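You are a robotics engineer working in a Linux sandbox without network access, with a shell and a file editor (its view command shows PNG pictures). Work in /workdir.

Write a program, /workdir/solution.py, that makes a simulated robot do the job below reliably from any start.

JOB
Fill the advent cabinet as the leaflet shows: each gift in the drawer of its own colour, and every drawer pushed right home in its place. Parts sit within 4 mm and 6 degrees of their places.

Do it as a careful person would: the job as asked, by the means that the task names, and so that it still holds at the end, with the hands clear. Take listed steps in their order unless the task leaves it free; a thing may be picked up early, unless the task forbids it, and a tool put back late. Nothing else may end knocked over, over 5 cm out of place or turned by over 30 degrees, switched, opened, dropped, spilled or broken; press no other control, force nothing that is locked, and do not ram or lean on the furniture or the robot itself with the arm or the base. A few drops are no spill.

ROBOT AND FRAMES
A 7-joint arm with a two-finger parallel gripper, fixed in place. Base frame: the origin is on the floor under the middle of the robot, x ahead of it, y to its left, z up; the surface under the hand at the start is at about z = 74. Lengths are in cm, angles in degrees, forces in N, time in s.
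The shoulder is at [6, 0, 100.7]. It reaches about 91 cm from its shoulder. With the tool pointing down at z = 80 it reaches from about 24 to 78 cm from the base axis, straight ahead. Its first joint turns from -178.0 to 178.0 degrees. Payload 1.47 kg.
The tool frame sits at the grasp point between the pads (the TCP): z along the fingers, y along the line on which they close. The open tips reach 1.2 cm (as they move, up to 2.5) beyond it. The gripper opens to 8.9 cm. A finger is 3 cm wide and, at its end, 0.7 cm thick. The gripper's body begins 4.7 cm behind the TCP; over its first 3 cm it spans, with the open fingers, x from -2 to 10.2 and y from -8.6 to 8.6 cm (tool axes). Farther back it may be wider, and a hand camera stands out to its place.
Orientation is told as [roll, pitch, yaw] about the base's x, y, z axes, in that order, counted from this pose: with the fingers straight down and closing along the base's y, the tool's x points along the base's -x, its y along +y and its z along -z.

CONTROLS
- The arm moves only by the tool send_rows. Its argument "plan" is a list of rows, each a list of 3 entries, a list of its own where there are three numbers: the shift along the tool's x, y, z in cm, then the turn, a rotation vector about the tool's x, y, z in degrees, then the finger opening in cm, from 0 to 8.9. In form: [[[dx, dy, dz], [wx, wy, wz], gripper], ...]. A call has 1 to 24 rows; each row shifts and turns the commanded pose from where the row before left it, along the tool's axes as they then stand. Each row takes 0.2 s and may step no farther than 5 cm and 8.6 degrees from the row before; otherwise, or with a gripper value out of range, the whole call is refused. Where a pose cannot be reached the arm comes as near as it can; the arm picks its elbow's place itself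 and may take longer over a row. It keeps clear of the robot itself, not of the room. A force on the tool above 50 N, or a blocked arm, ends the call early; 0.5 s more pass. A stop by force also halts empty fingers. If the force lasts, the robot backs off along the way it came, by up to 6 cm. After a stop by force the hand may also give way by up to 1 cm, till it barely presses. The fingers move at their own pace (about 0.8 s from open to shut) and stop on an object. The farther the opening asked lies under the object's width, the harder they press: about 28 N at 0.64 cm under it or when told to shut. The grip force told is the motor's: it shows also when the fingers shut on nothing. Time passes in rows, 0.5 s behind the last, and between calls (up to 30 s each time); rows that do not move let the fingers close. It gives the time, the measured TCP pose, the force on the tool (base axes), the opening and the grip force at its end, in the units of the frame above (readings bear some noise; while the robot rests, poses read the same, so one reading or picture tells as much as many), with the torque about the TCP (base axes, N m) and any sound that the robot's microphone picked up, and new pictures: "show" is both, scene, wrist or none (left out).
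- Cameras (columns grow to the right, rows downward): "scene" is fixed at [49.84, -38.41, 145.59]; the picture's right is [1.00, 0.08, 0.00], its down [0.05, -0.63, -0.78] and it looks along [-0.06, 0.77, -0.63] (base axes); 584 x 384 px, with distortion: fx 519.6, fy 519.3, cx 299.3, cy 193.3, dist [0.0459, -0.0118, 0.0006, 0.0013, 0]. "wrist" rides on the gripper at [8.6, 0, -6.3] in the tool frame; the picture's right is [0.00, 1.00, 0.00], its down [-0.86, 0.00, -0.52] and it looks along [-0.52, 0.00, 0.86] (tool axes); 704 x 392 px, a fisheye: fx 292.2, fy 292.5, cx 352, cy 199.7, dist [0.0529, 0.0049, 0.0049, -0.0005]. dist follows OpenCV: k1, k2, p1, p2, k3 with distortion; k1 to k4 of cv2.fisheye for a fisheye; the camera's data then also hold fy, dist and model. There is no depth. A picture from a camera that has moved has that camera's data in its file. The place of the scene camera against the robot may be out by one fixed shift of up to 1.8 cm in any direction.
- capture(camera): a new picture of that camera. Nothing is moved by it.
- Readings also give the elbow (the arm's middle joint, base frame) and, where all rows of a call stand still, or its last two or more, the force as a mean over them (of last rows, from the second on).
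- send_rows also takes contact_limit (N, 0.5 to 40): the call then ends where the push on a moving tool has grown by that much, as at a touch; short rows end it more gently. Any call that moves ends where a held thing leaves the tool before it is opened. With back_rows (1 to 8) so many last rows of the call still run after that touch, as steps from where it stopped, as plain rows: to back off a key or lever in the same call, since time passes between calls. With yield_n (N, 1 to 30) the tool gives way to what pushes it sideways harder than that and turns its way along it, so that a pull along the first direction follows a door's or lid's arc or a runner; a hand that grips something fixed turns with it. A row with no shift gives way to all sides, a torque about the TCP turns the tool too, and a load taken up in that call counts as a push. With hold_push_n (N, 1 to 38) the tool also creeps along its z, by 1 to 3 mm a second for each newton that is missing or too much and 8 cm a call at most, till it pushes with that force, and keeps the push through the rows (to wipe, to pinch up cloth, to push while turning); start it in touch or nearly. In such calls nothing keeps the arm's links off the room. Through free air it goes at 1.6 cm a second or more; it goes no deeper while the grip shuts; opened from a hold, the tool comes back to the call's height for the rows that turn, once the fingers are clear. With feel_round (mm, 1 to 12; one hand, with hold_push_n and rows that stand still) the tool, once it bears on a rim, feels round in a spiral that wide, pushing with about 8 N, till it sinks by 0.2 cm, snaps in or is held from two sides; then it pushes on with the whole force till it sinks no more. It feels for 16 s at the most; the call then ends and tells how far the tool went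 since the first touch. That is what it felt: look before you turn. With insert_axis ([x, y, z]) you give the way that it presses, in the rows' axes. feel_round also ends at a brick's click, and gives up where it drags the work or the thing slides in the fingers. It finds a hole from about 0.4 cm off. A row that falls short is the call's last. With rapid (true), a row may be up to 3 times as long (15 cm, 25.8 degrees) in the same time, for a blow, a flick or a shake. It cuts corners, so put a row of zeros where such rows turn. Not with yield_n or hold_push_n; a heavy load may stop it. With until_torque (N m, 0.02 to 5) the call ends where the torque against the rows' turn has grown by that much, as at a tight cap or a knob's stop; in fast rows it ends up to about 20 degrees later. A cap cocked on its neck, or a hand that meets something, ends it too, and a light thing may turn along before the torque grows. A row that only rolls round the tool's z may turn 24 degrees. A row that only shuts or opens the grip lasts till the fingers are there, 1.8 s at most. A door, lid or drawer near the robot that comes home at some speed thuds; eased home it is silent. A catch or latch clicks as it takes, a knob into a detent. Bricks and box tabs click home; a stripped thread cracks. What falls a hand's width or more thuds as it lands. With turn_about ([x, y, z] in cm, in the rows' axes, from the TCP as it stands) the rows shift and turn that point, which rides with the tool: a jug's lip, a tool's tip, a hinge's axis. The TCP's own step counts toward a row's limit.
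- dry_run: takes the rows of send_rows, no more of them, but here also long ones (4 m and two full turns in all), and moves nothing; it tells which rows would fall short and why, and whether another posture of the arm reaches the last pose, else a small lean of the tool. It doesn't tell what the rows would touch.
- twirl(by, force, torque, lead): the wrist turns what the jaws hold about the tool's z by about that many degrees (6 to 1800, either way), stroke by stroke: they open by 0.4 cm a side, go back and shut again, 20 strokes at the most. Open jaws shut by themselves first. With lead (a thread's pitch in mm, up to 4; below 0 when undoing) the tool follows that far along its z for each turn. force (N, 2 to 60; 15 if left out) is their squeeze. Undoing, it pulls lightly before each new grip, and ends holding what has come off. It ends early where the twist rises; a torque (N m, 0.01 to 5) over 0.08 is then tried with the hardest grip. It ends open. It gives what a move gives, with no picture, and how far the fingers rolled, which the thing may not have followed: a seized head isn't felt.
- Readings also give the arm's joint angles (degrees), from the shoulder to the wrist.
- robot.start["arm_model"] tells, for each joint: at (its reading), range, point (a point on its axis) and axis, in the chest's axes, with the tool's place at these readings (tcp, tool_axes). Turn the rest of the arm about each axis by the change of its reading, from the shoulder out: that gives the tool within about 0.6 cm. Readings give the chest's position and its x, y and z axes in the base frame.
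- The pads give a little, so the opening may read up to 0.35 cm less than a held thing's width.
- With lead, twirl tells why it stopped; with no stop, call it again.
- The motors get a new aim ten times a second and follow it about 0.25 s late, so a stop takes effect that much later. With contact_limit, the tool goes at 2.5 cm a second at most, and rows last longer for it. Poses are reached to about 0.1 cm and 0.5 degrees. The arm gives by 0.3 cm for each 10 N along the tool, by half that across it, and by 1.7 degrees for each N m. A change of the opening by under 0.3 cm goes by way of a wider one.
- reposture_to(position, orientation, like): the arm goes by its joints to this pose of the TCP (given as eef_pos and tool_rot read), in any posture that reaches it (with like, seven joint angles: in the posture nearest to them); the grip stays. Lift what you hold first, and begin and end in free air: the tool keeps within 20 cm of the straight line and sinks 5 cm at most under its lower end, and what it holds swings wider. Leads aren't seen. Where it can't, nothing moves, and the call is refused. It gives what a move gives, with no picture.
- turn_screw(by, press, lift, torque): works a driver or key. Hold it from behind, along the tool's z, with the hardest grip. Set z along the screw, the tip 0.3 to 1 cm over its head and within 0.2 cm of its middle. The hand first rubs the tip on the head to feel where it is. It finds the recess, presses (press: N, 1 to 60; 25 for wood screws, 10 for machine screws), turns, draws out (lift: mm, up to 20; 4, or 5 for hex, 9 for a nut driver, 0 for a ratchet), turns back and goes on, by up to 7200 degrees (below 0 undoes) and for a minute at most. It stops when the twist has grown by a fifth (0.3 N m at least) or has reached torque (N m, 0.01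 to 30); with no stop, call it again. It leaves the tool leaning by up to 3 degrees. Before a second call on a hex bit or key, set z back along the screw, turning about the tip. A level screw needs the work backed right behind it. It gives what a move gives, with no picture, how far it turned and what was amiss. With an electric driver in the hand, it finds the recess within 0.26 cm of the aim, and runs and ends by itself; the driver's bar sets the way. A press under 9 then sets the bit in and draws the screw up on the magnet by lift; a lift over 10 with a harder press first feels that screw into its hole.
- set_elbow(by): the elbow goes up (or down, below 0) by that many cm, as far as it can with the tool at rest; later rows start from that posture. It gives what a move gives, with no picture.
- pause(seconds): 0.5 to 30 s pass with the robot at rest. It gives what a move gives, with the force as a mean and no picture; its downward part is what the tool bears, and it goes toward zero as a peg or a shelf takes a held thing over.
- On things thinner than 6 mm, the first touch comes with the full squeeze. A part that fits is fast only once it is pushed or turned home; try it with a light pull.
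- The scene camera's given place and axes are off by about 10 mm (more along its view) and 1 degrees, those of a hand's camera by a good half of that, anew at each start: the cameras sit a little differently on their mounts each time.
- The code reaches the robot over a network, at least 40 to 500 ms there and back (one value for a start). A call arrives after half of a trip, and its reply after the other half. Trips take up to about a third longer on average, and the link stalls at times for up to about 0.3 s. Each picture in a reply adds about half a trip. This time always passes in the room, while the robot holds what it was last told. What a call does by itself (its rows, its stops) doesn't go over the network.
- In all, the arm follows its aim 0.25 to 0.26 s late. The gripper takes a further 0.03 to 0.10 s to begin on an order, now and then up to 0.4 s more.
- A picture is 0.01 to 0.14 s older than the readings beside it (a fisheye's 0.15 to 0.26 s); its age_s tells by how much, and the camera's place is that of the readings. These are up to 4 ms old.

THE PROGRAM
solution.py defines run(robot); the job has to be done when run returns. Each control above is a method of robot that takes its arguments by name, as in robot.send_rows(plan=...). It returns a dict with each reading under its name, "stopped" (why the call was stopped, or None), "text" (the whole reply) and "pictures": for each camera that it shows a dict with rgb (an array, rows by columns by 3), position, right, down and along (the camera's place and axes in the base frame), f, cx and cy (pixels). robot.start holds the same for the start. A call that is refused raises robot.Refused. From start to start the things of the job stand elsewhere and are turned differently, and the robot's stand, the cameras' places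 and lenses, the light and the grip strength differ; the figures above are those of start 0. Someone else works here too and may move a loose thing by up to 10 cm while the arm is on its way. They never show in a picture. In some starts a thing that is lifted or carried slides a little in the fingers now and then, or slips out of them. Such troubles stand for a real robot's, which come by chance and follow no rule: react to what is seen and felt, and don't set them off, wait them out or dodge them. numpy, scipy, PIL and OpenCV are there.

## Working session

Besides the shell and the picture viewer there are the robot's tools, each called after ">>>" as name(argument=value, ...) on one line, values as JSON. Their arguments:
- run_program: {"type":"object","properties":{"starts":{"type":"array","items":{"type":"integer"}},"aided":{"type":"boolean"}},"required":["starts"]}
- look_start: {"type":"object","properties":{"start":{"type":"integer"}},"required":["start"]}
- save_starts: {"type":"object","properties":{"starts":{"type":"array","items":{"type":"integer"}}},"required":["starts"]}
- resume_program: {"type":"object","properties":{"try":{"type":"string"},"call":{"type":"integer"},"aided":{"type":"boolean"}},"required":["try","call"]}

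Start 0 reads:
t: 0.0
eef_pos: [40.38, 34.94, 104.95]
tool_rot: [0.0, 0.0, 0.0]
wrist_force: [0.3, 0.0, 0.4]
ft_torque: [0.02, 0.03, 0.02]
opening: 8.85
grasp_force: 0.0
joint angles: [43.9, 2.1, 1.5, 101.0, -0.1, 77.0, -134.5]
elbow: [10.52, 4.31, 130.08]
chest position: [-0.0, 0.0, 100.73]
chest axes: [[1.0, 0.0, 0.0], [0.0, 1.0, 0.0], [0.0, 0.0, 1.0]]
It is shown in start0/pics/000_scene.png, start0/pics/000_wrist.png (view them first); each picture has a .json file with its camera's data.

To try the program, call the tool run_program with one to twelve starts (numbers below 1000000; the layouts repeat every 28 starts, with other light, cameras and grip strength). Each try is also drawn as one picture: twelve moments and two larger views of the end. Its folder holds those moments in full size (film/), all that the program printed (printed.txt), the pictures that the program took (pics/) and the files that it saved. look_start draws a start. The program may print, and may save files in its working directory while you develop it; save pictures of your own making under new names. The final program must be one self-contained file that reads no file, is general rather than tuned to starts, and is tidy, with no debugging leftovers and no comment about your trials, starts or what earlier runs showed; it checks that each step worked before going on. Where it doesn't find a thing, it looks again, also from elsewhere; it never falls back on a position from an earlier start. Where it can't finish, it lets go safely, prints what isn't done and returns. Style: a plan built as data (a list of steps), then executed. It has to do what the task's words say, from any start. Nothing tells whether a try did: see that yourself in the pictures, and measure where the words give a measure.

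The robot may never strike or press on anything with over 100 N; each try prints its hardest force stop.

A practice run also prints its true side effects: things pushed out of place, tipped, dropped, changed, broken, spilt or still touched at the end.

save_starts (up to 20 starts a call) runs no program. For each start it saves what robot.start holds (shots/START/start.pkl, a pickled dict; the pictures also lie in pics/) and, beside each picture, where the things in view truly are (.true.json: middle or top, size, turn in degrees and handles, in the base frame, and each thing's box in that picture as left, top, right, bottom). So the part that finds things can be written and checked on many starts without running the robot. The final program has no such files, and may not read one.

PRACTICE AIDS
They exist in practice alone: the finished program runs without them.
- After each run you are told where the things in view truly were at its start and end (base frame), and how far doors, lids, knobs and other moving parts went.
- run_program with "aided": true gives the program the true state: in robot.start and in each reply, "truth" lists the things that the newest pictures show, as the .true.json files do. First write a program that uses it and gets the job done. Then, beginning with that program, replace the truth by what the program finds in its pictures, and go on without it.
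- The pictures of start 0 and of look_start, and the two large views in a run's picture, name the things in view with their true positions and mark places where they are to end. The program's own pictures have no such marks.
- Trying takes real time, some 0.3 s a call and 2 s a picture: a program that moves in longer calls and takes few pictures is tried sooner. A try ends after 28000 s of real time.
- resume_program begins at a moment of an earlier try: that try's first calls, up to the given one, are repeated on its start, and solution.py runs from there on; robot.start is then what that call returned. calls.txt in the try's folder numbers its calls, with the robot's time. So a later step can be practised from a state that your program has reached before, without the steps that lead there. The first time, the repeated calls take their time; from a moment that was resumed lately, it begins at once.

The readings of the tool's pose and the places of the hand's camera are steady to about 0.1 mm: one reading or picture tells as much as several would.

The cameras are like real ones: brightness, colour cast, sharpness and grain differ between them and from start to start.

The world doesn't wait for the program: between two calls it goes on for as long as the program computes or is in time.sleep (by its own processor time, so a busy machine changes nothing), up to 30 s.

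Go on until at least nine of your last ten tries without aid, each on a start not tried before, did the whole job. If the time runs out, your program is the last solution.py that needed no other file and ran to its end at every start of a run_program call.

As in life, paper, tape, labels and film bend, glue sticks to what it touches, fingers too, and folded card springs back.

```bash
cd /workdir; ls -laR . | head -50; cat start0/pics/*.json; nproc; free -g
```

```text
.:
total 16
drwxr-xr-x  4 agent agent 4096 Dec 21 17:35 .
drwxr-xr-x 22 root  root  4096 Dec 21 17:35 ..
drwxr-xr-x  2 agent agent 4096 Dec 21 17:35 pics
drwxr-xr-x  3 agent agent 4096 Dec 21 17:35 start0

./pics:
total 8
drwxr-xr-x 2 agent agent 4096 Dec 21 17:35 .
drwxr-xr-x 4 agent agent 4096 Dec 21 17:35 ..

./start0:
total 12
drwxr-xr-x 3 agent agent 4096 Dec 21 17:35 .
drwxr-xr-x 4 agent agent 4096 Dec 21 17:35 ..
drwxr-xr-x 2 agent agent 4096 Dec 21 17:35 pics

./start0/pics:
total 744
drwxr-xr-x 2 agent agent   4096 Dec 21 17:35 .
drwxr-xr-x 3 agent agent   4096 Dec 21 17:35 ..
-rw-r--r-- 1 agent agent    271 Jan  1  1970 000_scene.json
-rw-r--r-- 1 agent agent 352393 Jan  1  1970 000_scene.png
-rw-r--r-- 1 agent agent    268 Jan  1  1970 000_wrist.json
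-rw-r--r-- 1 agent agent 385043 Jan  1  1970 000_wrist.png
{"position": [49.84, -38.41, 145.59], "right": [0.997, 0.0779, 0.0], "down": [0.0491, -0.6281, -0.7766], "along": [-0.0605, 0.7743, -0.63], "f": 519.6, "cx": 299.3, "cy": 193.3, "fy": 519.3, "dist": [0.0459, -0.0118, 0.0006, 0.0013, 0], "model": "radial", "age_s": 0.071}{"position": [31.72, 35.0, 111.25], "right": [0.0016, 1.0, 0.0018], "down": [0.8561, -0.0022, 0.5169], "along": [0.5169, 0.0007, -0.8561], "f": 292.2, "cx": 352.0, "cy": 199.7, "fy": 292.5, "dist": [0.0529, 0.0049, 0.0049, -0.0005], "model": "fisheye", "age_s": 0.232}2
               total        used        free      shared  buff/cache   available
Mem:               3           0           3           0           0           3
Swap:              0           0           0
```

View /workdir/start0/pics/000_scene.png

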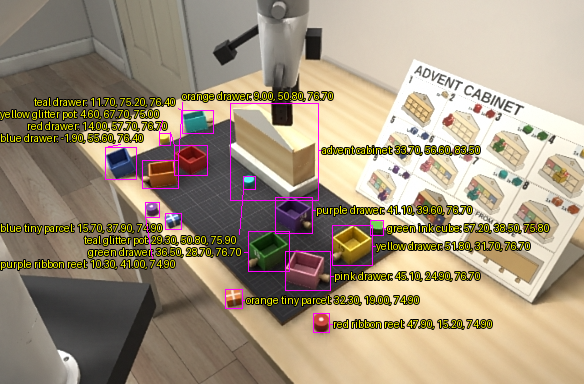

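View /workdir/start0/pics/000_wrist.png

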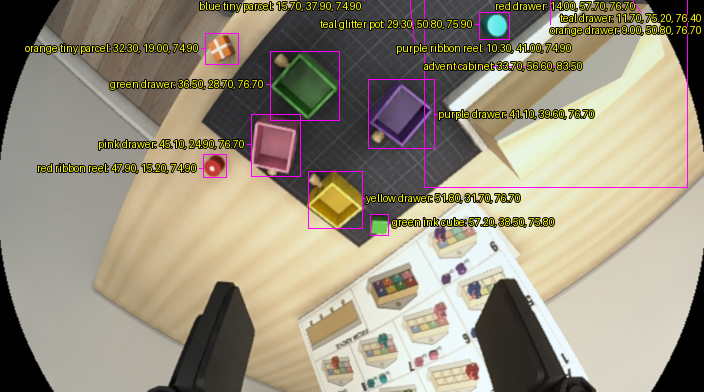

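>>> save_starts(starts=[0,1,2,3,4,5,6,7,8,9,10,11,12,13,14,15,16,17,18,19])

```text
shots/0: start.pkl, pics/000_scene.true.json, pics/000_wrist.true.json
shots/1: start.pkl, pics/000_scene.true.json, pics/000_wrist.true.json
shots/2: start.pkl, pics/000_scene.true.json, pics/000_wrist.true.json
shots/3: start.pkl, pics/000_scene.true.json, pics/000_wrist.true.json
shots/4: start.pkl, pics/000_scene.true.json, pics/000_wrist.true.json
shots/5: start.pkl, pics/000_scene.true.json, pics/000_wrist.true.json
shots/6: start.pkl, pics/000_scene.true.json, pics/000_wrist.true.json
shots/7: start.pkl, pics/000_scene.true.json, pics/000_wrist.true.json
shots/8: start.pkl, pics/000_scene.true.json, pics/000_wrist.true.json
shots/9: start.pkl, pics/000_scene.true.json, pics/000_wrist.true.json
shots/10: start.pkl, pics/000_scene.true.json, pics/000_wrist.true.json
shots/11: start.pkl, pics/000_scene.true.json, pics/000_wrist.true.json
shots/12: start.pkl, pics/000_scene.true.json, pics/000_wrist.true.json
shots/13: start.pkl, pics/000_scene.true.json, pics/000_wrist.true.json
shots/14: start.pkl, pics/000_scene.true.json, pics/000_wrist.true.json
shots/15: start.pkl, pics/000_scene.true.json, pics/000_wrist.true.json
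shots/16: start.pkl, pics/000_scene.true.json, pics/000_wrist.true.json
shots/17: start.pkl, pics/000_scene.true.json, pics/000_wrist.true.json
shots/18: start.pkl, pics/000_scene.true.json, pics/000_wrist.true.json
shots/19: start.pkl, pics/000_scene.true.json, pics/000_wrist.true.json
```

>>> look_start(start=1)

```text
t: 0.0
eef_pos: [38.69, 6.96, 110.45]
tool_rot: [0.0, 0.0, 0.0]
wrist_force: [0.6, 0.6, 0.2]
ft_torque: [0.0, -0.01, 0.0]
opening: 8.9
grasp_force: 0.0
joint angles: [71.6, -40.0, -39.2, 118.8, -24.0, 93.9, -142.1]
elbow: [4.01, -15.89, 125.73]
chest position: [0.01, 0.0, 100.7]
chest axes: [[1.0, 0.0004, 0.0], [-0.0004, 1.0, 0.0], [0.0, 0.0, 1.0]]
pictures: runs/002_start1/pics/000_scene.png, runs/002_start1/pics/000_wrist.png
```

```bash
cd /workdir; ls -R shots/0 runs; cat shots/0/pics/000_scene.true.json; echo; python3 -c "
import pickle
d=pickle.load(open('shots/0/start.pkl','rb'))
for k,v in d.items():
    if k=='pictures':
        for c,p in v.items(): print(c,{a:(b if a!='rgb' else b.shape) for a,b in p.items()})
    else: print(k,repr(v))
"; python3 -V; pip list 2>/dev/null
```

```text
runs:
002_start1

runs/002_start1:
pics

runs/002_start1/pics:
000_scene.json
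000_scene.png
000_wrist.json
000_wrist.png

shots/0:
pics
start.pkl

shots/0/pics:
000_scene.json
000_scene.png
000_scene.true.json
000_wrist.json
000_wrist.png
000_wrist.true.json
{"time_s": 0.0, "things": [{"name": "advent cabinet", "centre": [33.7, 56.6, 83.5], "size": [23.4, 7.9, 17.1], "yaw": 135.0, "tilt": 0, "foot_top_z": [74.9, 92.0], "box": [230, 103, 318, 200]}, {"name": "red drawer", "centre": [14.0, 57.7, 76.7], "size": [4.8, 7.4, 3.6], "yaw": -129.0, "tilt": 0, "foot_top_z": [74.9, 78.5], "box": [174, 145, 207, 175]}, {"name": "red ribbon reel", "centre": [47.9, 15.2, 74.9], "size": [2.6, 2.6, 1.8], "yaw": -153.0, "tilt": 0, "foot_top_z": [74.0, 75.8], "box": [313, 313, 329, 332]}, {"name": "green drawer", "centre": [36.5, 28.7, 76.7], "size": [4.8, 7.4, 3.6], "yaw": -45.0, "tilt": 0, "foot_top_z": [74.9, 78.5], "box": [248, 231, 289, 271]}, {"name": "green ink cube", "centre": [57.2, 38.5, 75.8], "size": [2.4, 2.4, 1.8], "yaw": 85.0, "tilt": 0, "foot_top_z": [74.9, 76.7], "box": [370, 220, 383, 235]}, {"name": "yellow drawer", "centre": [51.8, 31.7, 76.7], "size": [4.8, 7.4, 3.6], "yaw": -45.0, "tilt": 0, "foot_top_z": [74.9, 78.5], "box": [332, 225, 372, 265]}, {"name": "yellow glitter pot", "centre": [4.6, 67.7, 75.0], "size": [2.5, 2.5, 2.0], "yaw": 65.0, "tilt": 0, "foot_top_z": [74.0, 76.0], "box": [159, 133, 170, 145]}, {"name": "blue drawer", "centre": [-1.9, 55.6, 76.4], "size": [4.8, 7.4, 3.6], "yaw": -150.0, "tilt": 12, "foot_top_z": [74.0, 78.9], "box": [105, 147, 136, 179]}, {"name": "blue tiny parcel", "centre": [15.7, 37.9, 74.9], "size": [2.5, 2.2, 1.8], "yaw": -142.0, "tilt": 0, "foot_top_z": [74.0, 75.8], "box": [165, 213, 181, 229]}, {"name": "pink drawer", "centre": [45.1, 24.9, 76.7], "size": [4.8, 7.4, 3.6], "yaw": 75.0, "tilt": 0, "foot_top_z":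 [74.9, 78.5], "box": [285, 251, 330, 290]}, {"name": "teal drawer", "centre": [11.7, 75.2, 76.4], "size": [4.8, 7.4, 3.6], "yaw": 112.0, "tilt": 10, "foot_top_z": [74.0, 78.8], "box": [182, 110, 213, 133]}, {"name": "teal glitter pot", "centre": [29.3, 50.8, 75.9], "size": [2.5, 2.5, 2.0], "yaw": -133.0, "tilt": 0, "foot_top_z": [74.9, 76.9], "box": [243, 176, 255, 189]}, {"name": "orange drawer", "centre": [9.0, 50.8, 76.7], "size": [4.8, 7.4, 3.6], "yaw": -71.0, "tilt": 0, "foot_top_z": [74.9, 78.5], "box": [142, 160, 178, 188]}, {"name": "orange tiny parcel", "centre": [32.3, 19.0, 74.9], "size": [2.5, 2.2, 1.8], "yaw": -160.0, "tilt": 0, "foot_top_z": [74.0, 75.8], "box": [225, 289, 242, 308]}, {"name": "purple drawer", "centre": [41.1, 39.6, 76.7], "size": [4.8, 7.4, 3.6], "yaw": 54.0, "tilt": 0, "foot_top_z": [74.9, 78.5], "box": [275, 197, 312, 233]}, {"name": "purple ribbon reel", "centre": [10.3, 41.0, 74.9], "size": [2.6, 2.6, 1.8], "yaw": 62.0, "tilt": 0, "foot_top_z": [74.0, 75.8], "box": [145, 202, 159, 217]}]}
stopped None
text 't: 0.0\neef_pos: [40.38, 34.94, 104.95]\ntool_rot: [0.0, 0.0, 0.0]\nwrist_force: [0.3, 0.0, 0.4]\nft_torque: [0.02, 0.03, 0.02]\nopening: 8.85\ngrasp_force: 0.0\njoint angles: [43.9, 2.1, 1.5, 101.0, -0.1, 77.0, -134.5]\nelbow: [10.52, 4.31, 130.08]\nchest position: [-0.0, 0.0, 100.73]\nchest axes: [[1.0, 0.0, 0.0], [0.0, 1.0, 0.0], [0.0, 0.0, 1.0]]'
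t 0.0
eef_pos [40.38, 34.94, 104.95]
tool_rot [0.0, 0.0, 0.0]
wrist_force [0.3, 0.0, 0.4]
ft_torque [0.02, 0.03, 0.02]
opening 8.85
grasp_force 0.0
joint angles [43.9, 2.1, 1.5, 101.0, -0.1, 77.0, -134.5]
elbow [10.52, 4.31, 130.08]
chest position [-0.0, 0.0, 100.73]
chest axes [[1.0, 0.0, 0.0], [0.0, 1.0, 0.0], [0.0, 0.0, 1.0]]
scene {'position': array([ 49.84, -38.41, 145.59]), 'right': array([0.997 , 0.0779, 0.    ]), 'down': array([ 0.0491, -0.6281, -0.7766]), 'along': array([-0.0605,  0.7743, -0.63  ]), 'f': 519.6, 'cx': 299.3, 'cy': 193.3, 'fy': 519.3, 'dist': array([ 0.0459, -0.0118,  0.0006,  0.0013,  0.    ]), 'model': 'radial', 'age_s': 0.071, 'rgb': (384, 584, 3)}
wrist {'position': array([ 31.72,  35.  , 111.25]), 'right': array([0.0016, 1.    , 0.0018]), 'down': array([ 0.8561, -0.0022,  0.5169]), 'along': array([ 5.169e-01,  7.000e-04, -8.561e-01]), 'f': 292.2, 'cx': 352.0, 'cy': 199.7, 'fy': 292.5, 'dist': array([ 0.0529,  0.0049,  0.0049, -0.0005]), 'model': 'fisheye', 'age_s': 0.232, 'rgb': (392, 704, 3)}
arm_model {'at': [43.94, 2.07, 1.54, 100.96, -0.06, 76.96, -134.5], 'range': [[-175.0, 175.0], [-116.0, 118.0], [-175.0, 175.0], [-3.0, 181.0], [-175.0, 175.0], [-95.0, 178.0], [-175.0, 175.0]], 'point': [[6.0, 0.0, 0.0], [6.0, 0.0, 0.0], [6.76, 0.73, 29.28], [10.44, 4.48, 29.09], [35.06, 29.51, 28.92], [35.06, 29.51, 28.92], [40.39, 34.94, 19.22]], 'axis': [[0.0, 0.0, 1.0], [-0.6939, 0.72, 0.0], [0.026, 0.025, 0.9993], [-0.7131, 0.7011, 0.001], [0.6829, 0.6949, -0.2255], [-0.7132, 0.7009, 0.0], [0.0001, 0.0001, -1.0]], 'slides': [False, False, False, False, False, False, False], 'tcp': [40.39, 34.94, 4.24], 'tool_axes': [[-1.0, 0.0, -0.0001], [0.0, 1.0, 0.0001], [0.0001, 0.0001, -1.0]]}
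Python 3.13.15
```

View /workdir/runs/002_start1/pics/000_scene.png

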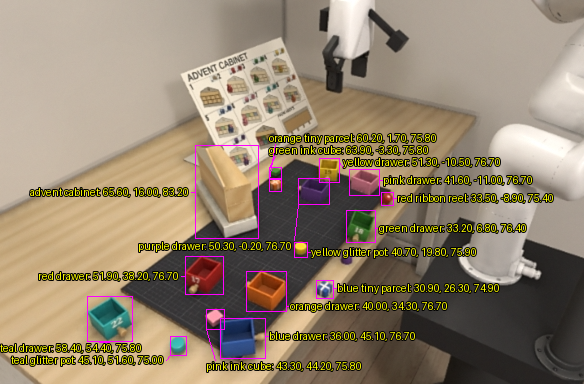

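View /workdir/runs/002_start1/pics/000_wrist.png

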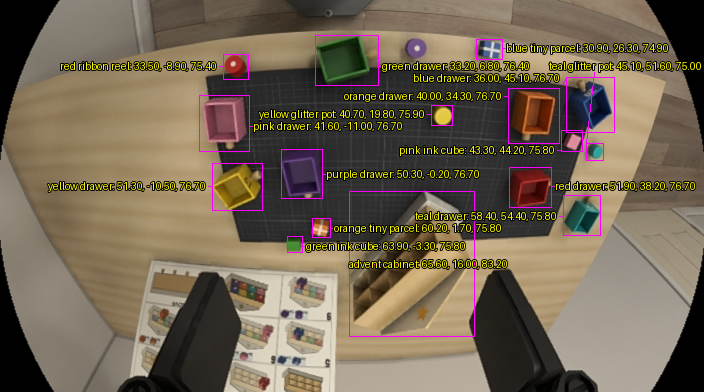

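>>> save_starts(starts=[20,21,22,23,24,25,26,27])

```text
shots/20: start.pkl, pics/000_scene.true.json, pics/000_wrist.true.json
shots/21: start.pkl, pics/000_scene.true.json, pics/000_wrist.true.json
shots/22: start.pkl, pics/000_scene.true.json, pics/000_wrist.true.json
shots/23: start.pkl, pics/000_scene.true.json, pics/000_wrist.true.json
shots/24: start.pkl, pics/000_scene.true.json, pics/000_wrist.true.json
shots/25: start.pkl, pics/000_scene.true.json, pics/000_wrist.true.json
shots/26: start.pkl, pics/000_scene.true.json, pics/000_wrist.true.json
shots/27: start.pkl, pics/000_scene.true.json, pics/000_wrist.true.json
```

```bash
cd /workdir; mkdir -p dev; cat > dev/mont.py <<'E'
import cv2,numpy as np,sys
def mont(files,cols,out,scale=1.0,labels=None):
    ims=[cv2.imread(f) if isinstance(f,str) else f for f in files]
    h=max(i.shape[0] for i in ims);w=max(i.shape[1] for i in ims)
    rows=(len(ims)+cols-1)//cols
    M=np.zeros((rows*h,cols*w,3),np.uint8)
    for k,i in enumerate(ims):
        i=i.copy()
        if labels: cv2.putText(i,str(labels[k]),(5,20),0,0.7,(0,0,255),2)
        M[k//cols*h:k//cols*h+i.shape[0],k%cols*w:k%cols*w+i.shape[1]]=i
    if scale!=1: M=cv2.resize(M,None,fx=scale,fy=scale,interpolation=cv2.INTER_AREA if scale<1 else cv2.INTER_CUBIC)
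    cv2.imwrite(out,M)
E
cd dev; python3 -c "
from mont import *
for a in (0,1,2):
    r=range(a*9,a*9+9)
    mont([f'../shots/{i}/pics/000_scene.png' for i in r],3,f'sc{a}.png',1,list(r))
    mont([f'../shots/{i}/pics/000_wrist.png' for i in r],3,f'wr{a}.png',0.9,list(r))
"
python3 - <<'E'
import json,pickle,numpy as np
for i in range(28):
    d=pickle.load(open(f'/workdir/shots/{i}/start.pkl','rb'))
    th={}
    for c in('scene','wrist'):
        for t in json.load(open(f'/workdir/shots/{i}/pics/000_{c}.true.json'))['things']: th[t['name']]=t
    c=th['advent cabinet']
    print(i,d['eef_pos'],d['tool_rot'],'sh',d['chest position'],'cab',c['centre'],c['size'],c['yaw'],c['foot_top_z'],len(th),'bearing',round(np.degrees(np.arctan2(c['centre'][1],c['centre'][0]))),'r',round(np.hypot(*c['centre'][:2])),d['pictures']['scene']['position'])
E
```

```text
0 [40.38, 34.94, 104.95] [0.0, 0.0, 0.0] sh [-0.0, 0.0, 100.73] cab [33.7, 56.6, 83.5] [23.4, 7.9, 17.1] 135.0 [74.9, 92.0] 16 bearing 59 r 66 [ 49.84 -38.41 145.59]
1 [38.69, 6.96, 110.45] [0.0, 0.0, 0.0] sh [0.01, 0.0, 100.7] cab [65.6, 16.0, 83.2] [23.4, 7.9, 17.1] -31.0 [73.9, 92.5] 16 bearing 14 r 68 [ -0.82  84.57 141.3 ]
2 [40.91, 23.6, 110.54] [0.0, 0.0, 0.0] sh [-0.02, -0.01, 100.69] cab [40.6, 50.5, 83.5] [23.4, 7.9, 17.1] -45.0 [74.9, 92.0] 16 bearing 51 r 65 [ 36.18 -37.97 154.62]
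3 [3.96, 39.23, 103.16] [0.0, 0.0, 0.0] sh [-0.01, -0.0, 100.7] cab [33.1, 60.5, 83.2] [23.4, 7.9, 17.1] -125.0 [73.9, 92.4] 16 bearing 61 r 69 [ 71.   -20.45 157.96]
4 [42.49, 18.35, 108.75] [0.0, -0.1, 0.0] sh [0.0, 0.0, 100.71] cab [33.7, 54.2, 83.5] [23.4, 7.9, 17.1] 0.0 [74.9, 92.0] 16 bearing 58 r 64 [ 95.52 -17.57 150.37]
5 [30.34, 40.72, 104.15] [0.0, 0.0, 0.0] sh [0.01, 0.02, 100.7] cab [43.7, 57.9, 83.3] [23.4, 7.9, 17.1] 39.0 [74.5, 92.1] 16 bearing 53 r 73 [ 61.01 -35.25 154.61]
6 [39.54, 24.06, 104.59] [0.0, 0.0, 0.0] sh [-0.01, 0.0, 100.7] cab [41.3, 48.7, 83.3] [23.4, 7.9, 17.1] -117.0 [74.4, 92.1] 16 bearing 50 r 64 [ 46.62 -51.07 149.71]
7 [19.32, 36.43, 109.65] [0.0, 0.0, 0.0] sh [0.0, 0.0, 100.69] cab [39.1, 47.8, 83.3] [23.4, 7.9, 17.1] 49.0 [74.6, 92.1] 16 bearing 51 r 62 [ 53.33 -26.87 166.69]
8 [39.25, 36.22, 106.19] [0.0, 0.0, 0.0] sh [0.0, -0.01, 100.7] cab [61.8, 44.1, 83.1] [23.4, 7.9, 17.1] 76.0 [73.9, 92.2] 16 bearing 36 r 76 [ 48.05 -50.51 151.3 ]
9 [23.1, 43.07, 106.8] [0.0, 0.0, 0.0] sh [-0.02, 0.01, 100.72] cab [54.8, 29.3, 83.5] [23.4, 7.9, 17.1] -45.0 [74.9, 92.0] 16 bearing 28 r 62 [ 78.31 -52.77 162.62]
10 [36.42, 14.32, 102.29] [0.0, 0.0, 0.0] sh [0.01, 0.01, 100.71] cab [54.8, 36.4, 83.5] [23.4, 7.9, 17.1] -45.0 [74.9, 92.0] 16 bearing 34 r 66 [-33.29  43.15 154.1 ]
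11 [15.8, 49.42, 107.98] [0.0, 0.0, 0.0] sh [0.01, -0.01, 100.7] cab [41.4, 61.7, 83.3] [23.4, 7.9, 17.1] -89.0 [74.4, 92.2] 16 bearing 56 r 74 [-78.73  50.12 167.83]
12 [43.33, 4.07, 104.53] [0.0, 0.0, 0.0] sh [0.01, -0.01, 100.69] cab [61.8, 22.2, 83.5] [23.4, 7.9, 17.1] -45.0 [74.9, 92.0] 16 bearing 20 r 66 [ 78.85 -62.42 157.47]
13 [39.68, 4.24, 107.0] [0.0, 0.0, 0.0] sh [0.01, 0.0, 100.69] cab [69.4, 22.0, 83.5] [23.4, 7.9, 17.1] -90.0 [74.9, 92.0] 16 bearing 18 r 73 [  9.22  62.43 173.37]
14 [9.39, 46.65, 112.71] [0.0, 0.0, 0.0] sh [0.01, -0.01, 100.71] cab [37.1, 54.1, 83.5] [23.4, 7.9, 17.1] -45.0 [74.9, 92.0] 16 bearing 56 r 66 [ 55.01 -19.19 162.69]
15 [-1.81, 42.8, 111.3] [0.0, 0.0, 0.0] sh [0.01, 0.01, 100.71] cab [40.6, 57.6, 83.5] [23.4, 7.9, 17.1] -45.0 [74.9, 92.0] 16 bearing 55 r 70 [ 48.03 -22.7  162.07]
16 [16.08, 46.96, 103.69] [0.0, 0.0, 0.0] sh [-0.01, 0.01, 100.7] cab [28.7, 68.6, 83.0] [23.4, 7.9, 17.1] 153.0 [73.9, 92.1] 16 bearing 67 r 74 [ 50.14 -16.66 161.51]
17 [12.09, 47.73, 107.24] [0.0, 0.0, 0.0] sh [0.01, 0.01, 100.7] cab [40.6, 57.6, 83.5] [23.4, 7.9, 17.1] -45.0 [74.9, 92.0] 16 bearing 55 r 70 [ 35.41 -42.67 144.25]
18 [-9.55, 40.47, 105.59] [0.0, 0.0, 0.0] sh [0.0, 0.01, 100.71] cab [26.5, 57.6, 83.5] [23.4, 7.9, 17.1] -45.0 [74.9, 92.0] 16 bearing 65 r 63 [ 40.33 -33.53 152.35]
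19 [13.84, 39.98, 104.57] [0.0, 0.0, 0.0] sh [-0.01, -0.0, 100.69] cab [33.6, 50.5, 83.5] [23.4, 7.9, 17.1] -45.0 [74.9, 92.0] 16 bearing 56 r 61 [ 44.85 -21.72 170.16]
20 [37.66, 10.73, 104.27] [0.0, 0.0, 0.0] sh [-0.01, -0.01, 100.69] cab [51.0, 51.7, 83.1] [23.4, 7.9, 17.1] 74.0 [73.9, 92.3] 16 bearing 45 r 73 [-23.86  81.87 146.64]
21 [12.12, 39.83, 102.36] [0.0, 0.0, 0.0] sh [0.0, -0.01, 100.68] cab [33.0, 54.4, 83.5] [23.4, 7.9, 17.1] 0.0 [74.9, 92.0] 16 bearing 59 r 64 [ 99.01  14.07 165.28]
22 [38.79, 5.31, 111.79] [0.0, 0.0, 0.0] sh [-0.01, -0.01, 100.71] cab [47.9, 48.8, 83.1] [23.4, 7.9, 17.1] 76.0 [73.9, 92.2] 16 bearing 46 r 68 [-78.01  43.72 156.2 ]
23 [21.69, 40.4, 111.19] [0.0, 0.0, 0.0] sh [-0.0, 0.01, 100.71] cab [49.8, 52.9, 83.3] [23.4, 7.9, 17.1] 46.0 [74.6, 92.0] 16 bearing 47 r 73 [-26.42  70.07 160.78]
24 [24.88, 38.19, 103.77] [0.0, 0.0, 0.0] sh [-0.01, -0.0, 100.7] cab [45.7, 56.6, 83.1] [23.4, 7.9, 17.1] 30.0 [73.9, 92.3] 16 bearing 51 r 73 [ 50.47 -18.66 171.18]
25 [24.38, 30.65, 110.07] [0.0, 0.0, 0.0] sh [0.02, -0.01, 100.7] cab [40.6, 50.5, 83.5] [23.4, 7.9, 17.1] -45.0 [74.9, 92.0] 16 bearing 51 r 65 [ 65.93 -24.48 168.23]
26 [37.31, 11.88, 108.65] [0.0, 0.0, 0.0] sh [0.0, -0.01, 100.71] cab [30.0, 54.1, 83.5] [23.4, 7.9, 17.1] -45.0 [74.9, 92.0] 16 bearing 61 r 62 [-41.37  25.89 166.01]
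27 [47.35, 24.71, 110.28] [0.0, 0.0, 0.0] sh [-0.0, -0.01, 100.71] cab [44.2, 54.1, 83.5] [23.4, 7.9, 17.1] -45.0 [74.9, 92.0] 16 bearing 51 r 70 [ 24.73 -40.01 145.11]
```

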